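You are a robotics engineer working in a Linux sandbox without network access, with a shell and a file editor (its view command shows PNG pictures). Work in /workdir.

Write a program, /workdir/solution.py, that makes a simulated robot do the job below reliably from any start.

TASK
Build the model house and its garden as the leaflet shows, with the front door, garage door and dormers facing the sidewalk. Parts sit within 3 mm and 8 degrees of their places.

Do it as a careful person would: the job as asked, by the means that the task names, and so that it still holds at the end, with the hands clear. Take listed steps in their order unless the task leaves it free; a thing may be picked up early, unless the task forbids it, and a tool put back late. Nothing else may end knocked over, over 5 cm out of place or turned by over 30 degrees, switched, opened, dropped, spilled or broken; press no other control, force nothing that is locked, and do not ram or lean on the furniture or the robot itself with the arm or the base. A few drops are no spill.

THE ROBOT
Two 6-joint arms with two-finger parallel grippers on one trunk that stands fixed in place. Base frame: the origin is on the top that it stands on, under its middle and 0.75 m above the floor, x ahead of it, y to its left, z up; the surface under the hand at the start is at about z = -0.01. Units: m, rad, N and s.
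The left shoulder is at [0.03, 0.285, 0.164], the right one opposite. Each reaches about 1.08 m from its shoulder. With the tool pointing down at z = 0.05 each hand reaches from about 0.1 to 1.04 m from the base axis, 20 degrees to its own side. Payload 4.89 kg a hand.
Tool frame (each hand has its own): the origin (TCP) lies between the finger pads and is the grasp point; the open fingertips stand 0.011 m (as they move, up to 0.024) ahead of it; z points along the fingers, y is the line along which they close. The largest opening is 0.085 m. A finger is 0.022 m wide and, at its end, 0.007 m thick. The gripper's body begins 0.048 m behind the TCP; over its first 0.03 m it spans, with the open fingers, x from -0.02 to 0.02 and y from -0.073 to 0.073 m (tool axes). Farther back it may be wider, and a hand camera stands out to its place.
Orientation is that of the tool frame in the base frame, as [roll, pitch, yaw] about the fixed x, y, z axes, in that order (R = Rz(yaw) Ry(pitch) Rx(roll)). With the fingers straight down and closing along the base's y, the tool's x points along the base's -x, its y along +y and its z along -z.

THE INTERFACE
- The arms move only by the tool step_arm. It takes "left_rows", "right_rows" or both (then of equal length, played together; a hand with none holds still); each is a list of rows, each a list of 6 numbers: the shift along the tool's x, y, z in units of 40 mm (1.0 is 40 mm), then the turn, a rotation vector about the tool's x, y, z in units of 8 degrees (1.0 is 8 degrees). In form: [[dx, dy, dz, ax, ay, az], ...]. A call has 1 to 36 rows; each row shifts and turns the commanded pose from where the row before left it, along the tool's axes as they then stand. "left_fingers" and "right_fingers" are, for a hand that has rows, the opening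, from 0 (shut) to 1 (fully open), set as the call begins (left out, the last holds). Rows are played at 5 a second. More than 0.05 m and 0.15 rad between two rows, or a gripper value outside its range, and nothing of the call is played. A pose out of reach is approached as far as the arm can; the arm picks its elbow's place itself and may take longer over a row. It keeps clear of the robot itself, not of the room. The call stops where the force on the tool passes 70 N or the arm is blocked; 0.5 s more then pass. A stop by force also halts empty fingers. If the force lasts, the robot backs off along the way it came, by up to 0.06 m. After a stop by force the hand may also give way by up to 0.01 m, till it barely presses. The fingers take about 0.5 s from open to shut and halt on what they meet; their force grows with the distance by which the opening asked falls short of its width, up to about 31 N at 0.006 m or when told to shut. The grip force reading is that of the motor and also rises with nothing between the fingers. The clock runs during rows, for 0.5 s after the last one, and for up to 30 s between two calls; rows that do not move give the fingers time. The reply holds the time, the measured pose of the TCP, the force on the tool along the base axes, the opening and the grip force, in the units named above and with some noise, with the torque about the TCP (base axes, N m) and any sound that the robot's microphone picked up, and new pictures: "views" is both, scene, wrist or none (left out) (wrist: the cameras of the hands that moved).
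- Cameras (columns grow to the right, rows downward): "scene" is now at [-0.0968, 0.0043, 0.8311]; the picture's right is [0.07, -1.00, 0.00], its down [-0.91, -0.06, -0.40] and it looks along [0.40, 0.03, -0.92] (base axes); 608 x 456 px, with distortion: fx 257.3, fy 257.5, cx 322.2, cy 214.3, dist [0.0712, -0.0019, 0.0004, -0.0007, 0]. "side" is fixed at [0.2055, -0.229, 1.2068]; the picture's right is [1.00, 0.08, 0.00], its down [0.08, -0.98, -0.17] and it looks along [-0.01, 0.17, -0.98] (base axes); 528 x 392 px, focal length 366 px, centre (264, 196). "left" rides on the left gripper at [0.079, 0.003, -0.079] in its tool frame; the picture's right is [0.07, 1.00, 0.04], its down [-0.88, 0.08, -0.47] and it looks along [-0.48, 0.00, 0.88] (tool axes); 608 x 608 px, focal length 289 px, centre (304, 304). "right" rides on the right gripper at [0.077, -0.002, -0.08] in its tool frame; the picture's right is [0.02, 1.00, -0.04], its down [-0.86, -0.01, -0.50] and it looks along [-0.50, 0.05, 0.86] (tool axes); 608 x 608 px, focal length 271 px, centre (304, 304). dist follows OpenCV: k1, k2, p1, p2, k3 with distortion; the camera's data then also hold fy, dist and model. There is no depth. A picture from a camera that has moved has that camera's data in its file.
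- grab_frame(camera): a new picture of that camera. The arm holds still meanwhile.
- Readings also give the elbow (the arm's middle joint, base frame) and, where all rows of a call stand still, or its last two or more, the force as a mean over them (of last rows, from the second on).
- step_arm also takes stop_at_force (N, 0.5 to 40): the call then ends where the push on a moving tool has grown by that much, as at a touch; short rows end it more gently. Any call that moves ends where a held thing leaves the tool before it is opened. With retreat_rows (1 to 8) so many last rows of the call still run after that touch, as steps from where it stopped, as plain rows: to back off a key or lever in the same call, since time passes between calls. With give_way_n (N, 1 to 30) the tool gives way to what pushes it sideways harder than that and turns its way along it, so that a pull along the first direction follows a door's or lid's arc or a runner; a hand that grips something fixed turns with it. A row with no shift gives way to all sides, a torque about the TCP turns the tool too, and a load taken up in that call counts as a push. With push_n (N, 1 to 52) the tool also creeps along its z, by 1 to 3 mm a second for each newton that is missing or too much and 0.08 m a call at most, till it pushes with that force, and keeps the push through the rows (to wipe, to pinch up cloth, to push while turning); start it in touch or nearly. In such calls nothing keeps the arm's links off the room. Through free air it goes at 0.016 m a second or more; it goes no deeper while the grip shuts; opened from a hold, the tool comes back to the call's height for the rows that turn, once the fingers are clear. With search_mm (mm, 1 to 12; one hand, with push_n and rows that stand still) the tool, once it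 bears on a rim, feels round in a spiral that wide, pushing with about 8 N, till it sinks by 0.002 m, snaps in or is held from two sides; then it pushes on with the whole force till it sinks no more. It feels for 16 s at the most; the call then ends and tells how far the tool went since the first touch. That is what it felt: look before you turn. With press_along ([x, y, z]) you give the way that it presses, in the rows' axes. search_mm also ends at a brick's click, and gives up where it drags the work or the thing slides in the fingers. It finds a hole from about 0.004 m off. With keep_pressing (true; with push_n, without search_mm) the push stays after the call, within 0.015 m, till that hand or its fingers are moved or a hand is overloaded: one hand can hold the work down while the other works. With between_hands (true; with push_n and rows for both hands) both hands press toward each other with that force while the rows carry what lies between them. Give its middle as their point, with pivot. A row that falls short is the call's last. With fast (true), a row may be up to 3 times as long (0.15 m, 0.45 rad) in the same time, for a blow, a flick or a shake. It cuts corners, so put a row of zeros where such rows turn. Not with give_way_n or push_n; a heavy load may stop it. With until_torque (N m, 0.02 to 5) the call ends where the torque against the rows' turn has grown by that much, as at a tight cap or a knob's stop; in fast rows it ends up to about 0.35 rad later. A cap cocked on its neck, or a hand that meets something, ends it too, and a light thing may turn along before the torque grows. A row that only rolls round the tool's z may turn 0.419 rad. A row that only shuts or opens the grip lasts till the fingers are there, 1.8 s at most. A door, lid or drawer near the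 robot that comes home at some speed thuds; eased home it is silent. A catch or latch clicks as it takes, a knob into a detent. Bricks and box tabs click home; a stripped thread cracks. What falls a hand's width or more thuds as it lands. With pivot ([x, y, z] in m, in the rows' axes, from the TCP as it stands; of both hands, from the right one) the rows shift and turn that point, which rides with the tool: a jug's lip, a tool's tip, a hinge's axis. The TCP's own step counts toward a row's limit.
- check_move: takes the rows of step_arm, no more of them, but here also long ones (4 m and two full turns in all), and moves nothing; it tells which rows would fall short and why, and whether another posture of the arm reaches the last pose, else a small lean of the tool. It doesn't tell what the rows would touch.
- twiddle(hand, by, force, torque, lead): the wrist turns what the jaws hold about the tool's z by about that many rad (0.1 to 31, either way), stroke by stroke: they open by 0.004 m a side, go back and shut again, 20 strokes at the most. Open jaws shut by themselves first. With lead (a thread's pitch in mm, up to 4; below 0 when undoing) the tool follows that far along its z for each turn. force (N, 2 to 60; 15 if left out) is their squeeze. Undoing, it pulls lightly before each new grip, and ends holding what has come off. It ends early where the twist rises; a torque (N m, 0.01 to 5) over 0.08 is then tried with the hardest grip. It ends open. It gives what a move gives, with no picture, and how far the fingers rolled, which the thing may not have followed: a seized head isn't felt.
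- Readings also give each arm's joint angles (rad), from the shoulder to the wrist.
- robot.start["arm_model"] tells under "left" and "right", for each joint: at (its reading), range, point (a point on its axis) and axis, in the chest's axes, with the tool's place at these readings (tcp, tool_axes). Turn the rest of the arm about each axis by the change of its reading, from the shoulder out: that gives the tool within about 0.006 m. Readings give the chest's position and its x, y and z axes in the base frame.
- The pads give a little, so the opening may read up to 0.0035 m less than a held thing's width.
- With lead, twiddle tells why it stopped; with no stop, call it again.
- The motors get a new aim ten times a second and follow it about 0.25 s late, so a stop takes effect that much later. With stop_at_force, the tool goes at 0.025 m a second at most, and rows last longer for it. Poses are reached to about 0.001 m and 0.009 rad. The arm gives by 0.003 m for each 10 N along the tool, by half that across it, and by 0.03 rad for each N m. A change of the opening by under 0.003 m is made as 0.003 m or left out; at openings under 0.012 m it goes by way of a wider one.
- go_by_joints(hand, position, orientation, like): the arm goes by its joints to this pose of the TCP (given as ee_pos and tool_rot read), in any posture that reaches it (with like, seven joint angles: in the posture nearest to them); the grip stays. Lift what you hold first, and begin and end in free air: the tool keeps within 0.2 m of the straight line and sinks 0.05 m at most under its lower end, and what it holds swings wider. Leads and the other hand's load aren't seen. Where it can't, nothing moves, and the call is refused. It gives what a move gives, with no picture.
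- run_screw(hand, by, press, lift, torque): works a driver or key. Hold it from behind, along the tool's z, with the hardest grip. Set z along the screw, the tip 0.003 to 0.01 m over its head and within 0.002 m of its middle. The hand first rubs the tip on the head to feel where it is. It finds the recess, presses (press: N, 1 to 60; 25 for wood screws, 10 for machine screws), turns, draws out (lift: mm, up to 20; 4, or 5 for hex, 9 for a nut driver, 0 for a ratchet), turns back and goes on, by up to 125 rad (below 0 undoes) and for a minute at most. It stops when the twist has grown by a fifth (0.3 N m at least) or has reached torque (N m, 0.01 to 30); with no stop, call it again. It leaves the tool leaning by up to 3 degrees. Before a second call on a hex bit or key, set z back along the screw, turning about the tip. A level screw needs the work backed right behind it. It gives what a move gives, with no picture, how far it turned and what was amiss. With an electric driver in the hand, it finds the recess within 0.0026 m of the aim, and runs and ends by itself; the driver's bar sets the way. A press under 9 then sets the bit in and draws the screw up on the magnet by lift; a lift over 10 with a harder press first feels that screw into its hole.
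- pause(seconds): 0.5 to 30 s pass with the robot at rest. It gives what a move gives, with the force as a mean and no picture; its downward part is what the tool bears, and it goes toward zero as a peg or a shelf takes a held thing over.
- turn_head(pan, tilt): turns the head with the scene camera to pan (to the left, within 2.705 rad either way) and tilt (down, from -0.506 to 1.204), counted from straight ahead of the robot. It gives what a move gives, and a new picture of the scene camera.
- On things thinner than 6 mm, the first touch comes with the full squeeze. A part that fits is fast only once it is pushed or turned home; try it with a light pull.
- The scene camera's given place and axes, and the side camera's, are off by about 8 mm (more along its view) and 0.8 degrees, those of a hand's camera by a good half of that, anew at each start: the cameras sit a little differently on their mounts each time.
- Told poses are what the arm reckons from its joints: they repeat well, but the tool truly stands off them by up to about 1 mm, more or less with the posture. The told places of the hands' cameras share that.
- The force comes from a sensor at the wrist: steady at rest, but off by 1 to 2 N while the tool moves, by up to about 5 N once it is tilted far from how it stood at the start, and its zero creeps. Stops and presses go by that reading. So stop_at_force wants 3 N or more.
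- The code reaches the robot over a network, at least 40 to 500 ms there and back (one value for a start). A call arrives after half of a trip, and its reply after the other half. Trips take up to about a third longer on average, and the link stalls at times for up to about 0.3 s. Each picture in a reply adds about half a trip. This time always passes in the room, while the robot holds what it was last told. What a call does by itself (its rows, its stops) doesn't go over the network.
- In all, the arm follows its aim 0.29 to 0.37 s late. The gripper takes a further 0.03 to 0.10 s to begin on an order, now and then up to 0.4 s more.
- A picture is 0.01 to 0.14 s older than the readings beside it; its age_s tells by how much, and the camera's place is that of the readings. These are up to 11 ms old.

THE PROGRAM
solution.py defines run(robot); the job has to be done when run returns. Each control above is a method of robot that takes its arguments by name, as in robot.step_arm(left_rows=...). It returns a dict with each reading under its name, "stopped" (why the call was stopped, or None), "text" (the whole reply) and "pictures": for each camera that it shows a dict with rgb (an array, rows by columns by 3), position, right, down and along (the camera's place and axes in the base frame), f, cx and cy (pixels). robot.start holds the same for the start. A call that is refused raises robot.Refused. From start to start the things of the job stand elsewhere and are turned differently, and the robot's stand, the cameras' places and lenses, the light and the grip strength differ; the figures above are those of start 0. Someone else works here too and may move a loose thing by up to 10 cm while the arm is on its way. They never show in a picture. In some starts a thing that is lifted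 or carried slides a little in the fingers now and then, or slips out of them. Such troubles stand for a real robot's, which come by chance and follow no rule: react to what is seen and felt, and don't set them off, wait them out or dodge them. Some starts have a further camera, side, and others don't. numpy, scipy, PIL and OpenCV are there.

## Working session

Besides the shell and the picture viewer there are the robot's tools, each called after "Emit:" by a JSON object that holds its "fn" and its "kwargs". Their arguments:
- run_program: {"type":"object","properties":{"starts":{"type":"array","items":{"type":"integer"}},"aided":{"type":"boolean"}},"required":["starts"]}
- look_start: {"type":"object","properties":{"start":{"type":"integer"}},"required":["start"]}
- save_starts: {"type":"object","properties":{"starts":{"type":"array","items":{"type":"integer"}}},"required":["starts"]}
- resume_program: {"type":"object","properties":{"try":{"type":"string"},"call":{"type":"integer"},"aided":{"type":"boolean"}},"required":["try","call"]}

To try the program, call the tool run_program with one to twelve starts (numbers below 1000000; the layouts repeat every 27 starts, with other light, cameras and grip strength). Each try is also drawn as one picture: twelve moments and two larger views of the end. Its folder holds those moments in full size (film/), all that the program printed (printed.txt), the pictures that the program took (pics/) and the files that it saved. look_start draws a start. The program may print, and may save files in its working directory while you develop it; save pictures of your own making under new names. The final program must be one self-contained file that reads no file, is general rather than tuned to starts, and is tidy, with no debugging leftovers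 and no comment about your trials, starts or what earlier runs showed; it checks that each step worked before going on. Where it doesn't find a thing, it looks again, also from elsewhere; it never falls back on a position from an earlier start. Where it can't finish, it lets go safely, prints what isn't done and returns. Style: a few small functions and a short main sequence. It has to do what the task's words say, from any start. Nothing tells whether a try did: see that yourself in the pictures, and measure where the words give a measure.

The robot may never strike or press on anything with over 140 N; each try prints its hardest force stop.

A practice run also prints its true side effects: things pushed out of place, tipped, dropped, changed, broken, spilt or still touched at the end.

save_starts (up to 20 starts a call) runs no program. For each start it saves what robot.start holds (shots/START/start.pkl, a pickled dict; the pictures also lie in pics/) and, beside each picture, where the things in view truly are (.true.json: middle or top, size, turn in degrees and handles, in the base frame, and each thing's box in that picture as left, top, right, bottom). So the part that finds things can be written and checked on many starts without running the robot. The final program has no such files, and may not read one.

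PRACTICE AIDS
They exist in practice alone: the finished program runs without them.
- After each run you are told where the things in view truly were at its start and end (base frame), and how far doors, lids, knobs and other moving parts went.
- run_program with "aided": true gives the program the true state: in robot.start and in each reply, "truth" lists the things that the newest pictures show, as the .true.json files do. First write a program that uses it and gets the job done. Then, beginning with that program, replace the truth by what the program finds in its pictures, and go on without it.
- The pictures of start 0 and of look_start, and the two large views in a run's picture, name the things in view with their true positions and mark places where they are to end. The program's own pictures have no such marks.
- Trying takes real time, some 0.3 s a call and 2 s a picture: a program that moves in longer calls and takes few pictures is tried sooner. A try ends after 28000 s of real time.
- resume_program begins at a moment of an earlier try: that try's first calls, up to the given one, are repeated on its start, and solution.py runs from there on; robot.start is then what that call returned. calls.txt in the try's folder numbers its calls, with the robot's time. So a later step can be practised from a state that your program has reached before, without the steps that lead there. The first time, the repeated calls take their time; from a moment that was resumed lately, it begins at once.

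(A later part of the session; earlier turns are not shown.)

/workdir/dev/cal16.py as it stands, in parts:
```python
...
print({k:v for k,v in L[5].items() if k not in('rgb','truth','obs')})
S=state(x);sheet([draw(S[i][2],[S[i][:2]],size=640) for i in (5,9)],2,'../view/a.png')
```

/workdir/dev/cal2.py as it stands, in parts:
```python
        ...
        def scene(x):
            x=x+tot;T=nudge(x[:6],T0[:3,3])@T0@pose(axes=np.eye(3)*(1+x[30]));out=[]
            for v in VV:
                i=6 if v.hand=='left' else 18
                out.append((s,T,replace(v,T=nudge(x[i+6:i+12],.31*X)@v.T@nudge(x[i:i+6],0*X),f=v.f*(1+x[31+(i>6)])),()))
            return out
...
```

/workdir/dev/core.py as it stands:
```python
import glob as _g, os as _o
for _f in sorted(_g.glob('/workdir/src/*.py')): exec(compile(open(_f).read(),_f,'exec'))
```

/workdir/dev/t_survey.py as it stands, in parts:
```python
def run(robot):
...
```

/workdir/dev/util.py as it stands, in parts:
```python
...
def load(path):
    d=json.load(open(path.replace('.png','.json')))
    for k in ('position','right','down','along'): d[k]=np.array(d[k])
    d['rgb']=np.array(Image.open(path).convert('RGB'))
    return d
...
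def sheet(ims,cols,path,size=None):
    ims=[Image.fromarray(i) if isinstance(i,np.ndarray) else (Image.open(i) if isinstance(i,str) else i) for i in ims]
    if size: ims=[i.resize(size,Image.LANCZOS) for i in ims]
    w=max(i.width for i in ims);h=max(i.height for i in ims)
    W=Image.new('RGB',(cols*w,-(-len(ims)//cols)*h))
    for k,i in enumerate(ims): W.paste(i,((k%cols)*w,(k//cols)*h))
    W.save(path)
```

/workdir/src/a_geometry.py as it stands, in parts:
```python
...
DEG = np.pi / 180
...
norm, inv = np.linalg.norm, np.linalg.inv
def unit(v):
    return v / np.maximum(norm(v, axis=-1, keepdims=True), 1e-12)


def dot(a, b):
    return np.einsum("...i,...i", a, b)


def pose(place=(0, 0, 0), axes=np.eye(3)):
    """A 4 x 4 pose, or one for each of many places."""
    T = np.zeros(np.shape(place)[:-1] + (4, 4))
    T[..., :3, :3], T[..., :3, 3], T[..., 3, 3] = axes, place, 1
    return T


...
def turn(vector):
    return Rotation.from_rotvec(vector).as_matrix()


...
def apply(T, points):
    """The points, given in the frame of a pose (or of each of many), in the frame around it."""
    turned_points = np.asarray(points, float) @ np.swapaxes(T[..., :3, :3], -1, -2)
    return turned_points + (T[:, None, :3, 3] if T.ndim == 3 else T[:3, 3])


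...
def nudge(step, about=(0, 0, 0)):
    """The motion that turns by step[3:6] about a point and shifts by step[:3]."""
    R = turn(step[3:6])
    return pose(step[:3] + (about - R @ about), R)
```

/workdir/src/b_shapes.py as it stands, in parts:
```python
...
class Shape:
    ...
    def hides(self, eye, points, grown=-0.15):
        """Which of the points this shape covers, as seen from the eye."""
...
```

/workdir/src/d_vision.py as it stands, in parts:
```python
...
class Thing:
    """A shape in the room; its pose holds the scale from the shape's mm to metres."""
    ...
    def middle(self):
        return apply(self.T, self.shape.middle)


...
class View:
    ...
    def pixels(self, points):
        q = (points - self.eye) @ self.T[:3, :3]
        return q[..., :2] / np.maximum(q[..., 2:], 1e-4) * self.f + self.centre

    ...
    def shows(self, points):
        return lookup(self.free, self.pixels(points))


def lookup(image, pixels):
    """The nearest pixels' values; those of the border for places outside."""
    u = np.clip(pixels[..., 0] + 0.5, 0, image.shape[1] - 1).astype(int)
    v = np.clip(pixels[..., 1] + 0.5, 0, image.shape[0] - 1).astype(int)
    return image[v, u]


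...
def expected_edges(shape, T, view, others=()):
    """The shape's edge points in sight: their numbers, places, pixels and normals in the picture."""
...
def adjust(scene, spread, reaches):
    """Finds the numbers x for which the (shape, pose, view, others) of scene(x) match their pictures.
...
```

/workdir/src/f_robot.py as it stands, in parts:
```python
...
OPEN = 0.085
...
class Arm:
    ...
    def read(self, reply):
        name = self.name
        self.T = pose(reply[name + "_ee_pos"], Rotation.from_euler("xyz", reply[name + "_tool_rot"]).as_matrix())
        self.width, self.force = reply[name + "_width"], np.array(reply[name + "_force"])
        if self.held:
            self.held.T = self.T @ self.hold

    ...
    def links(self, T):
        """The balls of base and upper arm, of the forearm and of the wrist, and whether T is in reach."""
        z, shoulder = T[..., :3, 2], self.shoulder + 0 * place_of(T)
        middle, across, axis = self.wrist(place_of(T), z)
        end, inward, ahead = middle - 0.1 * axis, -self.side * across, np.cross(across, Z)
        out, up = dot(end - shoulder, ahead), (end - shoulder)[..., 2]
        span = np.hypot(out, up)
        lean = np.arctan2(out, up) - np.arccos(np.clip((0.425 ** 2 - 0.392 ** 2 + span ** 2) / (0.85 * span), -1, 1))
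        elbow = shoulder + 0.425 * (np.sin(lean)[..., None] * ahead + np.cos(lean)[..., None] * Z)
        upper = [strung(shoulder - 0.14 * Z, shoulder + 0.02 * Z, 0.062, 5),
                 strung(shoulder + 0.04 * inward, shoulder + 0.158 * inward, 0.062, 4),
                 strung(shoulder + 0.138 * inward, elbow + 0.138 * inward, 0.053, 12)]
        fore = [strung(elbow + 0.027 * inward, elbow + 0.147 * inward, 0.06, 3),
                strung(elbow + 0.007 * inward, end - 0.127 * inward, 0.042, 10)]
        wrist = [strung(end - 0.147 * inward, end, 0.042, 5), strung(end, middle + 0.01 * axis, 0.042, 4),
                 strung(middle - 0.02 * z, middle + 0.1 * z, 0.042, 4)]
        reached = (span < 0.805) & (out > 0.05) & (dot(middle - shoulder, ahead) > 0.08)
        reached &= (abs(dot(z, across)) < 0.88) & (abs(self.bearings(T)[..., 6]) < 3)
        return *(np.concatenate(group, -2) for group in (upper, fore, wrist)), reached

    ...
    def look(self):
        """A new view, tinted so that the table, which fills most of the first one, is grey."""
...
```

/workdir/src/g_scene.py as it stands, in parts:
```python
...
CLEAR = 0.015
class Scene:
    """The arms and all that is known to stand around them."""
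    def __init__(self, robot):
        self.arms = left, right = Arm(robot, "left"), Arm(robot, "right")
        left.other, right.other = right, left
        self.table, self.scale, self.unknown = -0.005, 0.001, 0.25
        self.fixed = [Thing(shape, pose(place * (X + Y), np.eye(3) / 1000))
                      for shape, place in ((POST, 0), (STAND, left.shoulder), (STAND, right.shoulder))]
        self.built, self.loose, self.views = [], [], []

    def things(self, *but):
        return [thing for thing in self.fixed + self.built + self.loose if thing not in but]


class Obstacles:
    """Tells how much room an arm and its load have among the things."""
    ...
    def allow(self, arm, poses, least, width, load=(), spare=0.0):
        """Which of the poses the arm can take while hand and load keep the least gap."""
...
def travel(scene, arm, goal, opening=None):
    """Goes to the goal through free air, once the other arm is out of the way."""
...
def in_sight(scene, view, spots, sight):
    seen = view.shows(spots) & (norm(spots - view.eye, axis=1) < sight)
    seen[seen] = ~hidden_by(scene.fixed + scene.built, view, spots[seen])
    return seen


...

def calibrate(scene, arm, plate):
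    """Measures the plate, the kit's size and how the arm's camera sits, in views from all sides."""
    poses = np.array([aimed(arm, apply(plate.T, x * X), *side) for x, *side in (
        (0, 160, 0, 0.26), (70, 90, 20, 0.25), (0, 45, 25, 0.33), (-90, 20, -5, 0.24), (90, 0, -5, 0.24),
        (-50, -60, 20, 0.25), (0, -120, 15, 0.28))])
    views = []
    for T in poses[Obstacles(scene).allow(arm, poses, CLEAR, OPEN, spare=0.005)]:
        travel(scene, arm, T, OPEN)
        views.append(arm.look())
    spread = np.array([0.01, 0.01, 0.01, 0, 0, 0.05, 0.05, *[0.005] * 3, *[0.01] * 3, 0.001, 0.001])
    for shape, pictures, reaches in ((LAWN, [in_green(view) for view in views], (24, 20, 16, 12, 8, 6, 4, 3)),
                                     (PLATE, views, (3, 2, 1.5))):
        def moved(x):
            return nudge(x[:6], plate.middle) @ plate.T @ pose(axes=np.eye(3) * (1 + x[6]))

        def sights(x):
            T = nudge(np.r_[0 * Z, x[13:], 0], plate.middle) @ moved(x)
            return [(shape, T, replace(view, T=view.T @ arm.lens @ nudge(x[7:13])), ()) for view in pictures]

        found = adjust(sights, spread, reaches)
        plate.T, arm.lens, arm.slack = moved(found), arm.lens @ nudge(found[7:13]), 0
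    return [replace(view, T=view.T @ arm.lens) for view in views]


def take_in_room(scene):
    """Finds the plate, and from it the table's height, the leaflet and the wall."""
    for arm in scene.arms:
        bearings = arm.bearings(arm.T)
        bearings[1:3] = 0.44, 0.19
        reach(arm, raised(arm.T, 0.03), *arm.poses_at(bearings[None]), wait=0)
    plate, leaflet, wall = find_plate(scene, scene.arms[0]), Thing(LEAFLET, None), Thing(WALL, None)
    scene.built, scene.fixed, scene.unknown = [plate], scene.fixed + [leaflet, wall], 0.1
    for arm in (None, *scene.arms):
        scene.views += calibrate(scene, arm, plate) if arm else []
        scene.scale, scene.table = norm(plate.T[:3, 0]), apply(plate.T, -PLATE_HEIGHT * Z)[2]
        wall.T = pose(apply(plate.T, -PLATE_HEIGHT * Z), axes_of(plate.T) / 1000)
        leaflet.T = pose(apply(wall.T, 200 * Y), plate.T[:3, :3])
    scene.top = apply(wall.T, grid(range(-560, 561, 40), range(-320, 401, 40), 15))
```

Emit:
{"fn": "run_program", "kwargs": {"starts": [1,5,8,26], "aided": true}}

```text
start 1: the program crashed; ended at 176 s after 69 calls; force stops 0; side effects: none; picture: runs/008_start1/film.png
truly, at the start (base frame, m): brick ground floor middle [0.162, 0.259, 0.021], turned -70.0 degrees; upper floor middle [0.3, 0.295, 0.017], turned -61.0 degrees; main roof middle [0.381, 0.336, 0.016], turned -64.0 degrees; dormer middle [0.389, -0.209, 0.014], turned 47.0 degrees; dormer middle [0.285, -0.28, 0.014], turned 134.0 degrees; chimney middle [0.354, -0.268, 0.016], turned 123.0 degrees; brick garage middle [0.3, 0.536, 0.018], turned 148.0 degrees; garage roof middle [0.263, 0.431, 0.011], turned -23.0 degrees; porch deck middle [0.434, -0.499, 0.005], turned 72.0 degrees; porch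 roof middle [0.632, -0.258, 0.008], turned 166.0 degrees; porch column middle [0.316, -0.213, 0.018], turned 116.0 degrees; porch column middle [0.381, -0.17, 0.018], turned -154.0 degrees; round model tree middle [0.442, -0.263, 0.03], turned 143.0 degrees; round model tree middle [0.504, -0.481, 0.03], turned 23.0 degrees; model cypress middle [0.571, -0.242, 0.041], turned 8.0 degrees; model hedge middle [0.244, -0.414, 0.009], turned 12.0 degrees
truly, at the end (base frame, m): brick ground floor middle [0.162, 0.259, 0.021], turned -70.0 degrees; upper floor middle [0.3, 0.295, 0.017], turned -61.0 degrees; main roof middle [0.381, 0.336, 0.016], turned -64.0 degrees; dormer middle [0.389, -0.209, 0.014], turned 47.0 degrees; dormer middle [0.285, -0.28, 0.014], turned 134.0 degrees; chimney middle [0.354, -0.268, 0.016], turned 123.0 degrees; brick garage middle [0.3, 0.536, 0.018], turned 148.0 degrees; garage roof middle [0.263, 0.431, 0.011], turned -23.0 degrees; porch deck middle [0.434, -0.499, 0.005], turned 72.0 degrees; porch roof middle [0.632, -0.258, 0.008], turned 166.0 degrees; porch column middle [0.316, -0.213, 0.018], turned 116.0 degrees; porch column middle [0.381, -0.17, 0.018], turned -154.0 degrees; round model tree middle [0.442, -0.263, 0.03], turned 143.0 degrees; round model tree middle [0.504, -0.481, 0.03], turned 23.0 degrees; model cypress middle [0.571, -0.242, 0.041], turned 8.0 degrees; model hedge middle [0.244, -0.414, 0.009], turned 12.0 degrees
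Traceback (most recent call last):
  File "solution.py", line 860, in run
    scene.views=look_at(scene,scene.top,.28,3,scene.views)
                ~~~~~~~^^^^^^^^^^^^^^^^^^^^^^^^^^^^^^^^^^^
  File "solution.py", line 773, in look_at
    travel(scene, arm, T, OPEN)
    ~~~~~~^^^^^^^^^^^^^^^^^^^^^
  File "solution.py", line 724, in travel
    return reach(arm, *stops, goal, opening=opening)
  File "solution.py", line 732, in reach
    raise Setback(stopped or "the arm fell short")
<run_path>.Setback: the arm fell short

start 5: the program ran to its end; ended at 282 s after 105 calls; force stops 0; side effects: none; picture: runs/008_start5/film.png
truly, at the start (base frame, m): brick ground floor middle [0.51, 0.233, 0.021], turned -93.0 degrees; upper floor middle [0.361, 0.161, 0.017], turned -90.0 degrees; main roof middle [0.103, 0.242, 0.016], turned -50.0 degrees; dormer middle [0.118, -0.239, 0.014], turned 145.0 degrees; dormer middle [0.309, -0.307, 0.014], turned -78.0 degrees; chimney middle [0.353, -0.37, 0.017], turned 172.0 degrees; brick garage middle [0.545, -0.564, 0.018], turned 17.0 degrees; garage roof middle [0.401, 0.299, 0.011], turned 22.0 degrees; porch deck middle [0.559, -0.39, 0.005], turned 61.0 degrees; porch roof middle [0.484, 0.389, 0.008], turned -169.0 degrees; porch column middle [0.388, -0.334, 0.018], turned -67.0 degrees; porch column middle [0.268, -0.339, 0.018], turned -16.0 degrees; round model tree middle [0.464, -0.214, 0.03], turned 17.0 degrees; round model tree middle [0.592, -0.499, 0.03], turned 20.0 degrees; model cypress middle [0.206, -0.538, 0.041], turned -70.0 degrees; model hedge middle [0.167, -0.164, 0.009], turned -51.0 degrees
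truly, at the end (base frame, m): brick ground floor middle [0.51, 0.233, 0.021], turned -93.0 degrees; upper floor middle [0.361, 0.161, 0.017], turned -90.0 degrees; main roof middle [0.103, 0.242, 0.016], turned -50.0 degrees; dormer middle [0.118, -0.239, 0.014], turned 145.0 degrees; dormer middle [0.309, -0.307, 0.014], turned -78.0 degrees; chimney middle [0.353, -0.37, 0.017], turned 172.0 degrees; brick garage middle [0.545, -0.564, 0.018], turned 17.0 degrees; garage roof middle [0.401, 0.299, 0.011], turned 22.0 degrees; porch deck middle [0.559, -0.39, 0.005], turned 61.0 degrees; porch roof middle [0.484, 0.389, 0.008], turned -169.0 degrees; porch column middle [0.388, -0.334, 0.018], turned -67.0 degrees; porch column middle [0.268, -0.339, 0.018], turned -16.0 degrees; round model tree middle [0.464, -0.214, 0.03], turned 17.0 degrees; round model tree middle [0.592, -0.499, 0.03], turned 20.0 degrees; model cypress middle [0.206, -0.538, 0.041], turned -70.0 degrees; model hedge middle [0.167, -0.164, 0.009], turned -51.0 degrees
14 44 0.9975 -0.0017 10

start 8: the program ran to its end; ended at 274 s after 113 calls; force stops 0; side effects: none; picture: runs/008_start8/film.png
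truly, at the start (base frame, m): brick ground floor middle [0.209, 0.359, 0.02], turned -100.0 degrees; upper floor middle [0.642, 0.317, 0.016], turned -129.0 degrees; main roof middle [0.324, 0.347, 0.015], turned 97.0 degrees; dormer middle [0.314, -0.173, 0.013], turned -9.0 degrees; dormer middle [0.5, 0.053, 0.013], turned 101.0 degrees; chimney middle [0.264, -0.168, 0.015], turned 122.0 degrees; brick garage middle [0.501, 0.294, 0.017], turned -171.0 degrees; garage roof middle [0.399, 0.466, 0.01], turned 80.0 degrees; porch deck middle [0.275, -0.45, 0.003], turned 60.0 degrees; porch roof middle [0.18, -0.179, 0.007], turned -52.0 degrees; porch column middle [0.356, -0.227, 0.017], turned -167.0 degrees; porch column middle [0.492, -0.102, 0.017], turned 67.0 degrees; round model tree middle [0.34, -0.379, 0.029], turned 22.0 degrees; round model tree middle [0.521, -0.326, 0.029], turned -124.0 degrees; model cypress middle [0.573, -0.352, 0.04], turned -14.0 degrees; model hedge middle [0.454, -0.477, 0.007], turned -80.0 degrees
truly, at the end (base frame, m): brick ground floor middle [0.209, 0.359, 0.02], turned -100.0 degrees; upper floor middle [0.642, 0.317, 0.016], turned -129.0 degrees; main roof middle [0.324, 0.347, 0.015], turned 97.0 degrees; dormer middle [0.314, -0.173, 0.013], turned -9.0 degrees; dormer middle [0.5, 0.053, 0.013], turned 101.0 degrees; chimney middle [0.264, -0.168, 0.015], turned 122.0 degrees; brick garage middle [0.501, 0.294, 0.017], turned -171.0 degrees; garage roof middle [0.399, 0.466, 0.01], turned 80.0 degrees; porch deck middle [0.275, -0.45, 0.003], turned 60.0 degrees; porch roof middle [0.18, -0.179, 0.007], turned -52.0 degrees; porch column middle [0.356, -0.227, 0.017], turned -167.0 degrees; porch column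 middle [0.492, -0.102, 0.017], turned 67.0 degrees; round model tree middle [0.34, -0.379, 0.029], turned 22.0 degrees; round model tree middle [0.521, -0.326, 0.029], turned -124.0 degrees; model cypress middle [0.573, -0.352, 0.04], turned -14.0 degrees; model hedge middle [0.454, -0.477, 0.007], turned -80.0 degrees
14 48 1.0182 -0.0038 13

start 26: the program crashed; ended at 124 s after 58 calls; force stops 0; side effects: none; picture: runs/008_start26/film.png
truly, at the start (base frame, m): brick ground floor middle [0.031, 0.243, 0.023], turned 139.0 degrees; upper floor middle [0.382, 0.247, 0.019], turned 71.0 degrees; main roof middle [0.272, 0.268, 0.018], turned 82.0 degrees; dormer middle [0.416, -0.331, 0.015], turned -67.0 degrees; dormer middle [0.2, -0.256, 0.015], turned -86.0 degrees; chimney middle [0.374, -0.112, 0.018], turned 29.0 degrees; brick garage middle [0.483, 0.256, 0.02], turned -21.0 degrees; garage roof middle [0.49, 0.404, 0.012], turned 129.0 degrees; porch deck middle [0.375, 0.0, 0.005], turned -86.0 degrees; porch roof middle [0.278, -0.524, 0.009], turned 170.0 degrees; porch column middle [0.09, -0.242, 0.02], turned -58.0 degrees; porch column middle [0.163, -0.268, 0.02], turned -117.0 degrees; round model tree middle [0.244, -0.405, 0.033], turned -170.0 degrees; round model tree middle [0.469, -0.4, 0.033], turned 8.0 degrees; model cypress middle [0.017, -0.196, 0.044], turned 108.0 degrees; model hedge middle [0.268, -0.281, 0.01], turned -92.0 degrees
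truly, at the end (base frame, m): brick ground floor middle [0.031, 0.243, 0.023], turned 139.0 degrees; upper floor middle [0.382, 0.247, 0.019], turned 71.0 degrees; main roof middle [0.272, 0.268, 0.018], turned 82.0 degrees; dormer middle [0.416, -0.331, 0.015], turned -67.0 degrees; dormer middle [0.2, -0.256, 0.015], turned -86.0 degrees; chimney middle [0.374, -0.112, 0.018], turned 29.0 degrees; brick garage middle [0.483, 0.256, 0.02], turned -21.0 degrees; garage roof middle [0.49, 0.404, 0.012], turned 129.0 degrees; porch deck middle [0.375, 0.0, 0.005], turned -86.0 degrees; porch roof middle [0.278, -0.524, 0.009], turned 170.0 degrees; porch column middle [0.09, -0.242, 0.02], turned -58.0 degrees; porch column middle [0.163, -0.268, 0.02], turned -117.0 degrees; round model tree middle [0.244, -0.405, 0.033], turned -170.0 degrees; round model tree middle [0.469, -0.4, 0.033], turned 8.0 degrees; model cypress middle [0.017, -0.196, 0.044], turned 108.0 degrees; model hedge middle [0.268, -0.281, 0.01], turned -92.0 degrees
Traceback (most recent call last):
  File "solution.py", line 860, in run
    scene.views=look_at(scene,scene.top,.28,3,scene.views)
                ~~~~~~~^^^^^^^^^^^^^^^^^^^^^^^^^^^^^^^^^^^
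  File "solution.py", line 773, in look_at
    travel(scene, arm, T, OPEN)
    ~~~~~~^^^^^^^^^^^^^^^^^^^^^
  File "solution.py", line 724, in travel
    return reach(arm, *stops, goal, opening=opening)
  File "solution.py", line 732, in reach
    raise Setback(stopped or "the arm fell short")
<run_path>.Setback: the arm fell short
```

```bash
cd /workdir; ls runs; du -sh runs/008*; grep -h scale runs/008*/log.txt; tail -qn1 runs/008*/log.txt; df -h . | tail -1
```

```text
003_start0
004_start0
005_start0
006_start16
006_start2
007_start1
008_start1
008_start26
008_start5
008_start8
35M	runs/008_start1
30M	runs/008_start26
97M	runs/008_start5
100M	runs/008_start8
[4] scale 0.0009849517899803031 table -0.0014711163411334598 [array([-0.0026, -0.0035, -0.0039, -0.0031,  0.0039, -0.0024]), array([ 0.0014, -0.0015,  0.0043,  0.0028, -0.0046, -0.0003])]
[3] scale 0.0010735234933196029 table -0.0019910985858931293 [array([ 0.0008,  0.0029,  0.0061, -0.0039, -0.0085, -0.0006]), array([ 0.004 , -0.0102,  0.0043, -0.0076, -0.0036, -0.0045])]
[3] scale 0.0009974609672572963 table -0.0017407360254877886 [array([-0.0022, -0.0016, -0.002 ,  0.0024, -0.004 , -0.0015]), array([ 0.0034, -0.0043, -0.0013,  0.0043,  0.0099, -0.0041])]
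[3] scale 0.0010182198352479102 table -0.003810211263831865 [array([-0.0001,  0.0005, -0.009 , -0.0037, -0.0082,  0.003 ]), array([ 0.002 ,  0.0011, -0.0041,  0.0093, -0.0016,  0.0082])]
[8]   #69 left 11 t 176.0 [-0.2079, 0.5938, 0.2554] F [-0.3, 0.4, 0.2] w 0.0851  {'left hand out of reach, approached as far as the arm can': 'row 6 (row 6: joint 1 at its end (1 is at the shoulder); short by 0.021 m and 0.017 rad)'}
[6]   #58 right 27 t 124.0 [-0.0975, -0.5619, 0.3004] F [0.6, 0.0, -0.1] w 0.0851  {'right hand out of reach, approached as far as the arm can': 'row 17 (row 17: joint 1 at its end (1 is at the shoulder); short by 0.021 m and 0.035 rad)'}
[10]   #105 grab_frame {'camera': 'left'}
[13]   #113 grab_frame {'camera': 'right'}
/dev/vda        252G  2.2G   79G   3% /
```

```bash
cd /workdir/dev && cat > q2.py <<'E'
from util import *
ims=[]
gx,gy=np.meshgrid(np.arange(1.05,-.2,-.003),np.arange(.75,-.75,-.003),indexing='ij')
for s in [20,21,22,23,24,25,26,27]:
    p=load(f'../shots/{s}/pics/000_scene.png')
    P=np.stack([gx,gy,0*gx-.005],-1)-p['position'];q=P@np.c_[p['right'],p['down'],p['along']];q=q[...,:2]/q[...,2:]
    r2=(q**2).sum(-1,keepdims=True);d=p.get('dist',[0,0]);q=q*(1+d[0]*r2+d[1]*r2**2)
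    im=cv2.remap(p['rgb'],(q*[p['f'],p.get('fy',p['f'])]+[p['cx'],p['cy']]).astype('f4'),None,cv2.INTER_LINEAR)
    for x in (0,.5,.75): im[int((1.05-x)/.003),::4]=(255,0,0)
    for y in (-.6,0,.6): im[::4,int((.75-y)/.003)]=(255,0,0)
    cv2.putText(im,str(s),(5,20),0,.7,(255,255,0),2);ims.append(im)
sheet(ims,4,'../view/a.png')
E
python3 q2.py
```

```text
(no output)
```

View /workdir/view/a.png

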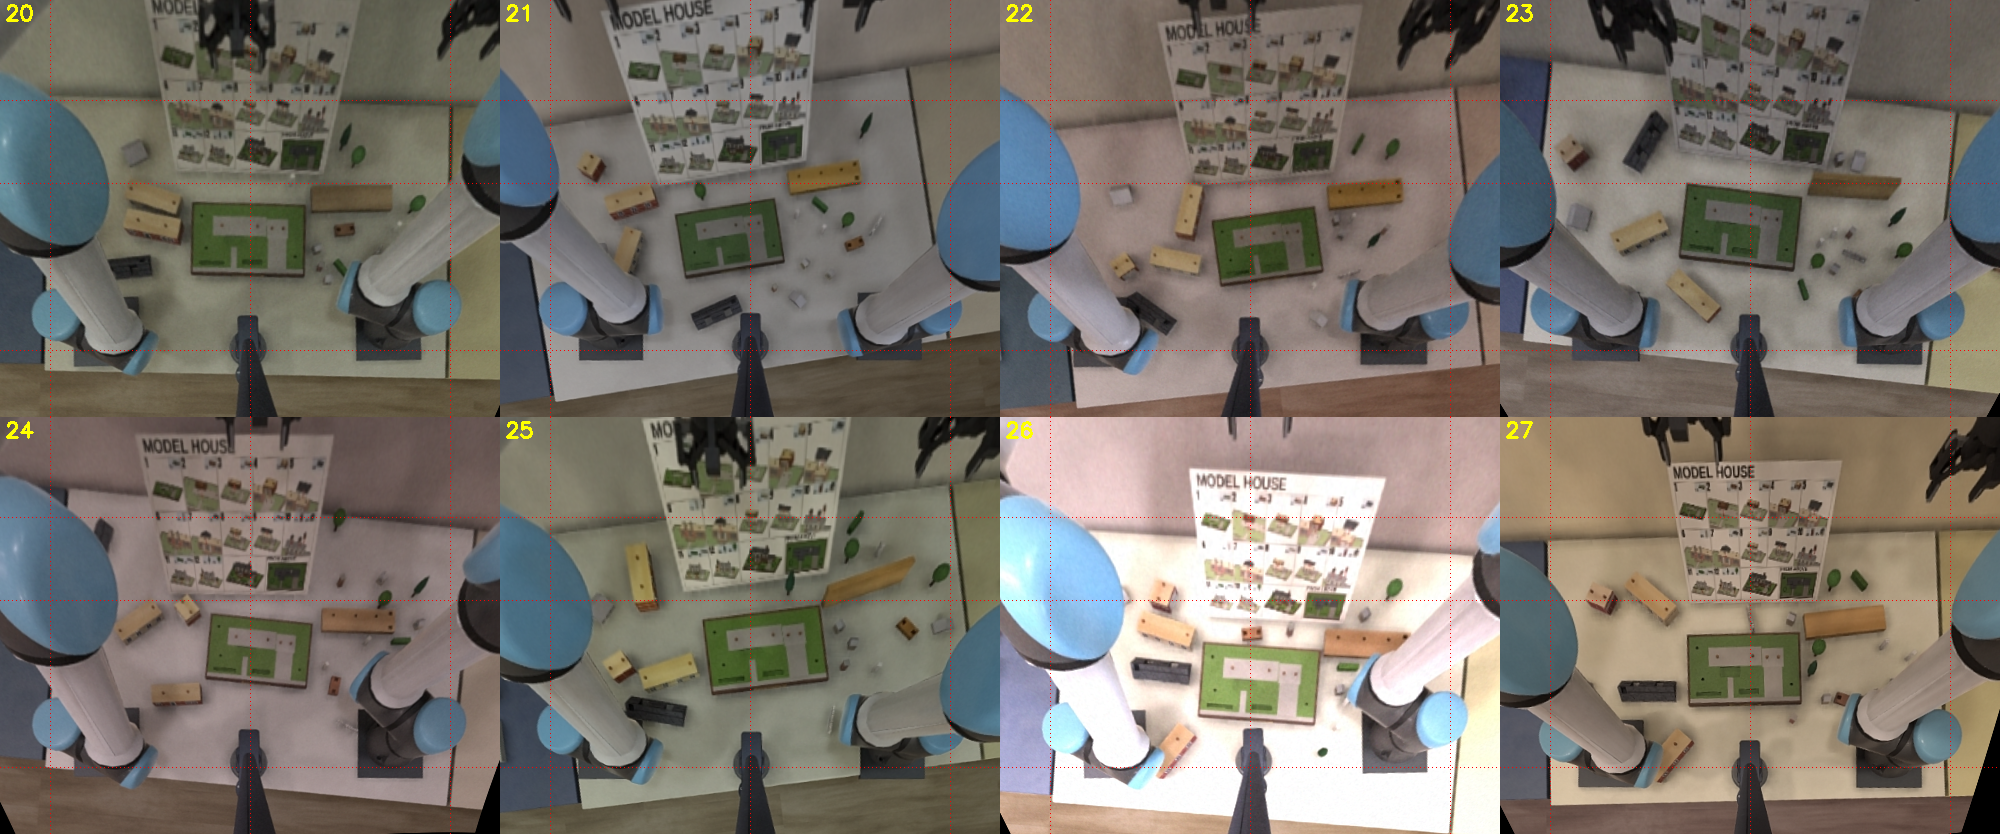

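```bash
cd /workdir && python3 - <<'E'
s=open('/workdir/src/f_robot.py').read()
s=s.replace('''        return *(np.concatenate(group''','''        reached &= (ahead[..., 0] > 0) | (self.side * ahead[..., 1] > 0.22)
        return *(np.concatenate(group''')
open('/workdir/src/f_robot.py','w').write(s)
s=open('/workdir/src/g_scene.py').read()
s=s.replace('''def calibrate(scene, arm, plate):
    """Measures the plate, the kit's size and how the arm's camera sits, in views from all sides."""
''','''def circle_plate(scene, arm, plate):
    """Views of the plate from all sides."""
''')
s=s.replace('''    views = []
    for T in poses[Obstacles(scene).allow(arm, poses, CLEAR, OPEN, spare=0.005)]:
        travel(scene, arm, T, OPEN)
        views.append(arm.look())
''','''    for T in poses[Obstacles(scene).allow(arm, poses, CLEAR, OPEN, spare=0.005)]:
        travel(scene, arm, T, OPEN)
        yield arm.look()


def calibrate(arm, plate, views):
    """Measures the plate, the kit's size and how the arm's camera sits; gives the views set right."""
''')
s=s.replace('calibrate(scene, arm, plate) if','calibrate(arm, plate, list(circle_plate(scene, arm, plate))) if')
open('/workdir/src/g_scene.py','w').write(s)
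E
cd dev && cat > rec.py <<'E'
from geo import *
import core,time,os,sys,glob,json
NAMES={'brick ground floor':'GROUND_FLOOR','upper floor':'UPPER_FLOOR','main roof':'MAIN_ROOF','dormer':'DORMER','chimney':'CHIMNEY','brick garage':'GARAGE','garage roof':'GARAGE_ROOF','porch deck':'DECK','porch roof':'PORCH_ROOF','porch column':'COLUMN','round model tree':'ROUND_TREE','model cypress':'CYPRESS','model hedge':'HEDGE','picket fence':'FENCE'}
def nameof(s): return [k for k,v in vars(core).items() if v is s][0]
def calls(run):
    with open(f'/workdir/runs/{run}/calls.pkl','rb') as f:
        while True:
            try: yield pickle.load(f)
            except EOFError: return
def dec(o): return dict(o,pictures={k:dict(p,rgb=cv2.imdecode(p['rgb'],1)) for k,p in o['pictures'].items()})
class Rec:
    def __init__(s,run):
        s.run=run;s.C=list(calls(run));s.start=dec(s.C[0][2]);s.scene=Scene(s);s.A={a.name:a for a in s.scene.arms}
        s.pics=[i for i,c in enumerate(s.C) if c[0]=='grab_frame'];s.layout=int(run.split('start')[1])%27
    def grab_frame(s,camera): return dec(s.C[s.i][2])
    def hand(s,i): return s.A[s.C[i][1]['camera']]
    def view(s,i):
        s.i=j=i
        while 'left_ee_pos' not in s.C[j][2]: j-=1
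        for a in s.A.values(): a.read(s.C[j][2])
        return s.hand(i).look()
    def room(s):
        todo=list(s.pics)
        def circle(scene,arm,plate):
            for k in range(7):
                if s.hand(todo[0]) is arm: yield s.view(todo.pop(0))
        keep=core.reach,core.travel,core.circle_plate
        core.reach=lambda *a,**k:0;core.travel=lambda *a,**k:s.view(todo.pop(0));core.circle_plate=circle
        take_in_room(s.scene);core.reach,core.travel,core.circle_plate=keep;s.rest=todo;return s.scene
    def truth(s):
        out={}
        for f in glob.glob(f'/workdir/shots/{s.layout}/pics/*.true.json'):
            for t in json.load(open(f))['things']: out[t['name'],tuple(t['centre'])]=t
        return [Thing(getattr(core,NAMES[t['name']]),pose((*t['centre'][:2],s.scene.table),turn(t['yaw']*DEG*Z)*s.scene.scale)) for t in out.values()]
def paint(v,things,others=()):
    im=np.clip(v.image*1.15,0,255).astype('u1');im[~v.free]//=2
    for t in things:
        for q in expected_edges(t.shape,t.T,v,[o for o in others if o is not t])[2]: cv2.circle(im,tuple((q*16).astype(int)),6,(255,0,255),-1,cv2.LINE_AA,4)
    return im[::-1,::-1]
E
cat > q.py <<'E'
from rec import *
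import collections
cols=collections.defaultdict(list);ims=[]
for run in('008_start1','008_start5','008_start8','008_start26'):
    r=Rec(run);sc=r.room();V=sc.views+[r.view(i) for i in r.rest];TT=r.truth()
    print(run,[a.white for a in sc.arms])
    print(' table', np.array([np.median(lookup(v.image,v.pixels(sc.top[in_sight(sc,v,sc.top,1)])),0).mean() for v in V]).astype(int))
    err=[]
    for t in TT:
        W=sorted([v for v in V if in_sight(sc,v,t.middle[None],.45)[0]],key=lambda v:norm(v.eye-t.middle))[:5]
        if not W: continue
        x=adjust(lambda x:[(t.shape,nudge(np.r_[x[:2],0,0,0,x[2]],t.middle)@t.T,v,()) for v in W],np.array([.003,.003,.03]),(3,2))
        t.T=nudge(np.r_[x[:2],0,0,0,x[2]],t.middle)@t.T;err.append(x[:2]*1e3)
        s=t.shape
        for v in W:
            e=apply(inv(t.T),v.eye);k=~s.hides(e,s.skin)&(dot(s.outward,unit(e-s.skin))>.3)&v.shows(apply(t.T,s.skin))
            for c in set(map(tuple,s.colours)):
                for top in(0,1):
                    m=k&(s.colours==c).all(1)&((s.outward[:,2]>.3)==top)
                    if m.sum()>6: cols[nameof(s),tuple(np.round(c,2).tolist()),top].append((run,np.median(lookup(v.image,v.pixels(apply(t.T,s.skin[m]))),0)/180))
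    print(' err',np.mean(err,0),np.std(err,0))
    ims+=[paint(V[i],sc.things()+TT,sc.fixed) for i in(2,)]+[paint(min(V,key=lambda v:norm(v.eye-[.6,-.3,.28])+(not v.shows(apply(sc.fixed[-2].T,[190,100,100])))),sc.things()+TT,sc.fixed)]
for k in sorted(cols): print(k,*[np.round(np.median([c for r,c in cols[k] if r==q],0),2) for q in sorted({r for r,c in cols[k]})])
sheet(ims[2:],3,'../view/a.png')
E
python3 q.py
```

```text
008_start1 [array([150.245, 134.063, 138.11 ], dtype=float32), array([133.243, 120.225, 111.333], dtype=float32)]
 table [174 153 183 167 176 188 182 189 201 186 175 166 185 186 190 173 172 190 178 163 178 184 165 165 192 196 199 191 182]
 err [-0.037 -0.016] [0.49  0.417]
008_start5 [array([149.747, 143.209, 139.369], dtype=float32), array([116.647, 121.031, 112.363], dtype=float32)]
 table [168 144 154 155 138 155 159 183 192 199 186 200 209 186 190 188 205 199 200 200 192 204 214 212 207 197 181 194 239 192 210 212 189 195 223 219 219 203 203 204 206 180 142 155]
 err [-0.533 -0.553] [0.544 0.365]
008_start8 [array([154.33 , 138.272, 128.674], dtype=float32), array([138.113, 141.979, 131.628], dtype=float32)]
 table [173 177 167 166 147 171 169 175 176 209 192 196 206 211 194 224 210 195 194 170 184 179 196 189 206 206 187 200 195 184 174 186 153 162 165 159 179 179 161 191 173 164 196 166 171 148 146 206]
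 err [-0.296  0.021] [0.31 0.3 ]
008_start26 [array([153.363, 162.451, 144.894], dtype=float32), array([136.349, 131.567, 118.942], dtype=float32)]
 table [197 165 165 166 173 213 196 180 170 176 148 175 193 186 197 185 193 181 184 163 180 188 172 180]
 err [-0.196  0.518] [0.348 0.431]
('CHIMNEY', (0.8, 0.62, 0.55), 0) [0.51 0.42 0.37] [0.46 0.37 0.37] [0.49 0.39 0.34] [0.54 0.44 0.38]
('CHIMNEY', (0.85, 0.87, 0.9), 0) [0.6  0.58 0.55] [0.54 0.52 0.52] [0.59 0.54 0.52] [0.63 0.61 0.57]
('CHIMNEY', (0.85, 0.87, 0.9), 1) [0.75 0.76 0.76] [0.69 0.67 0.68] [0.74 0.74 0.74] [0.77 0.78 0.75]
('COLUMN', (0.95, 0.95, 0.95), 0) [0.78 0.8  0.82] [0.75 0.73 0.72] [0.7  0.68 0.66] [0.79 0.81 0.79]
('COLUMN', (0.95, 0.95, 0.95), 1) [1.28 1.31 1.33] [1.1  1.1  1.13] [1.07 1.06 1.08] [1.04 1.08 1.08]
('CYPRESS', (0.16, 0.27, 0.2), 0) [0.21 0.31 0.26] [0.17 0.25 0.17] [0.22 0.36 0.27] [0.17 0.27 0.2 ]
('CYPRESS', (0.16, 0.27, 0.2), 1) [0.23 0.33 0.28] [0.2  0.3  0.21] [0.23 0.37 0.29] [0.22 0.32 0.25]
('CYPRESS', (0.32, 0.24, 0.2), 0) [0.23 0.21 0.18] [0.22 0.17 0.16] [0.3  0.26 0.2 ] [0.21 0.2  0.16]
('DECK', (0.32, 0.24, 0.2), 1) [0.25 0.15 0.11] [0.14 0.1  0.08] [0.22 0.15 0.11] [0.24 0.19 0.18]
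('DECK', (0.68, 0.44, 0.32), 0) [0.41 0.3  0.21] [0.39 0.31 0.26] [0.35 0.28 0.2 ] [0.32 0.24 0.2 ]
('DECK', (0.68, 0.44, 0.32), 1) [0.76 0.57 0.44] [0.65 0.49 0.41] [0.72 0.57 0.41] [0.59 0.47 0.38]
('DORMER', (0.4, 0.45, 0.48), 0) [0.55 0.54 0.55] [0.44 0.43 0.44] [0.47 0.48 0.48] [0.5  0.52 0.51]
('DORMER', (0.85, 0.87, 0.9), 0) [0.56 0.54 0.51] [0.5  0.47 0.45] [0.48 0.45 0.39] [0.57 0.58 0.52]
('DORMER', (0.85, 0.87, 0.9), 1) [0.85 0.89 0.93] [0.7  0.7  0.73] [0.87 0.87 0.91] [0.83 0.84 0.85]
('GARAGE', (0.55, 0.33, 0.3), 0) [0.52 0.34 0.3 ] [0.38 0.24 0.25] [0.71 0.44 0.43] [0.49 0.34 0.3 ]
('GARAGE', (0.68, 0.44, 0.32), 0) [0.53 0.41 0.26] [0.43 0.27 0.19] [0.61 0.43 0.29] [0.42 0.27 0.17]
('GARAGE', (0.68, 0.44, 0.32), 1) [0.73 0.55 0.39] [0.6  0.39 0.3 ] [0.86 0.6  0.46] [0.66 0.48 0.34]
('GARAGE', (0.95, 0.9, 0.7), 1) [1.16 1.08 0.87] [0.93 0.82 0.71] [1.35 1.22 1.04] [1.06 0.96 0.78]
('GARAGE', (0.95, 0.95, 0.95), 0) [0.9  0.89 0.88]
('GARAGE_ROOF', (0.85, 0.87, 0.9), 0) [0.5  0.51 0.51] [0.75 0.74 0.77] [0.63 0.65 0.66] [0.52 0.53 0.52]
('GARAGE_ROOF', (0.85, 0.87, 0.9), 1) [0.79 0.81 0.84] [0.94 0.93 0.99] [0.93 0.95 1.  ] [0.91 0.94 0.97]
('GROUND_FLOOR', (0.4, 0.45, 0.48), 0) [0.5  0.51 0.52] [0.3  0.29 0.31] [0.45 0.46 0.47] [0.42 0.43 0.41]
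('GROUND_FLOOR', (0.55, 0.33, 0.3), 0) [0.46 0.33 0.27] [0.36 0.2  0.2 ] [0.58 0.45 0.36] [0.46 0.32 0.26]
('GROUND_FLOOR', (0.68, 0.44, 0.32), 0) [0.5  0.41 0.24] [0.42 0.29 0.19] [0.38 0.28 0.12] [0.4  0.28 0.16]
('GROUND_FLOOR', (0.68, 0.44, 0.32), 1) [0.68 0.54 0.35] [0.7  0.48 0.37] [0.69 0.53 0.31] [0.67 0.51 0.35]
('GROUND_FLOOR', (0.95, 0.9, 0.7), 1) [1.08 1.02 0.79] [1.06 0.94 0.81] [1.09 1.01 0.78] [1.07 0.98 0.79]
('HEDGE', (0.28, 0.44, 0.2), 0) [0.19 0.28 0.13] [0.2  0.27 0.13] [0.2  0.32 0.14] [0.21 0.28 0.15]
('HEDGE', (0.28, 0.44, 0.2), 1) [0.33 0.52 0.27] [0.38 0.5  0.28] [0.41 0.67 0.35] [0.39 0.51 0.31]
('MAIN_ROOF', (0.32, 0.34, 0.38), 0) [0.4  0.39 0.39] [0.32 0.32 0.35] [0.49 0.49 0.48] [0.4  0.4  0.39]
('MAIN_ROOF', (0.32, 0.34, 0.38), 1) [0.31 0.32 0.35] [0.3  0.3  0.32] [0.34 0.35 0.38] [0.36 0.37 0.39]
('PORCH_ROOF', (0.85, 0.87, 0.9), 0) [0.69 0.7  0.75] [0.65 0.63 0.62] [0.62 0.63 0.63] [0.52 0.52 0.5 ]
('PORCH_ROOF', (0.85, 0.87, 0.9), 1) [0.77 0.79 0.83] [0.84 0.84 0.87] [1.   1.01 1.06] [0.73 0.76 0.77]
('ROUND_TREE', (0.28, 0.44, 0.2), 0) [0.28 0.41 0.22] [0.24 0.33 0.18] [0.27 0.42 0.22] [0.22 0.3  0.16]
('ROUND_TREE', (0.28, 0.44, 0.2), 1) [0.34 0.51 0.29] [0.33 0.45 0.27] [0.35 0.56 0.28] [0.3  0.42 0.23]
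('ROUND_TREE', (0.32, 0.24, 0.2), 0) [0.27 0.22 0.18] [0.2  0.18 0.13] [0.26 0.24 0.16] [0.19 0.15 0.12]
('UPPER_FLOOR', (0.4, 0.45, 0.48), 0) [0.29 0.29 0.28] [0.39 0.38 0.39] [0.27 0.29 0.28] [0.5  0.53 0.54]
('UPPER_FLOOR', (0.68, 0.44, 0.32), 0) [0.45 0.36 0.2 ] [0.45 0.29 0.19] [0.41 0.31 0.16] [0.46 0.33 0.16]
('UPPER_FLOOR', (0.68, 0.44, 0.32), 1) [0.67 0.53 0.32] [0.64 0.41 0.29] [0.67 0.49 0.29] [0.68 0.5  0.34]
('UPPER_FLOOR', (0.95, 0.9, 0.7), 0) [0.78 0.78 0.68] [0.67 0.61 0.56] [0.52 0.5  0.44] [0.92 0.89 0.79]
('UPPER_FLOOR', (0.95, 0.9, 0.7), 1) [0.98 0.93 0.71] [0.98 0.84 0.69] [1.07 0.99 0.76] [1.04 0.96 0.75]
```

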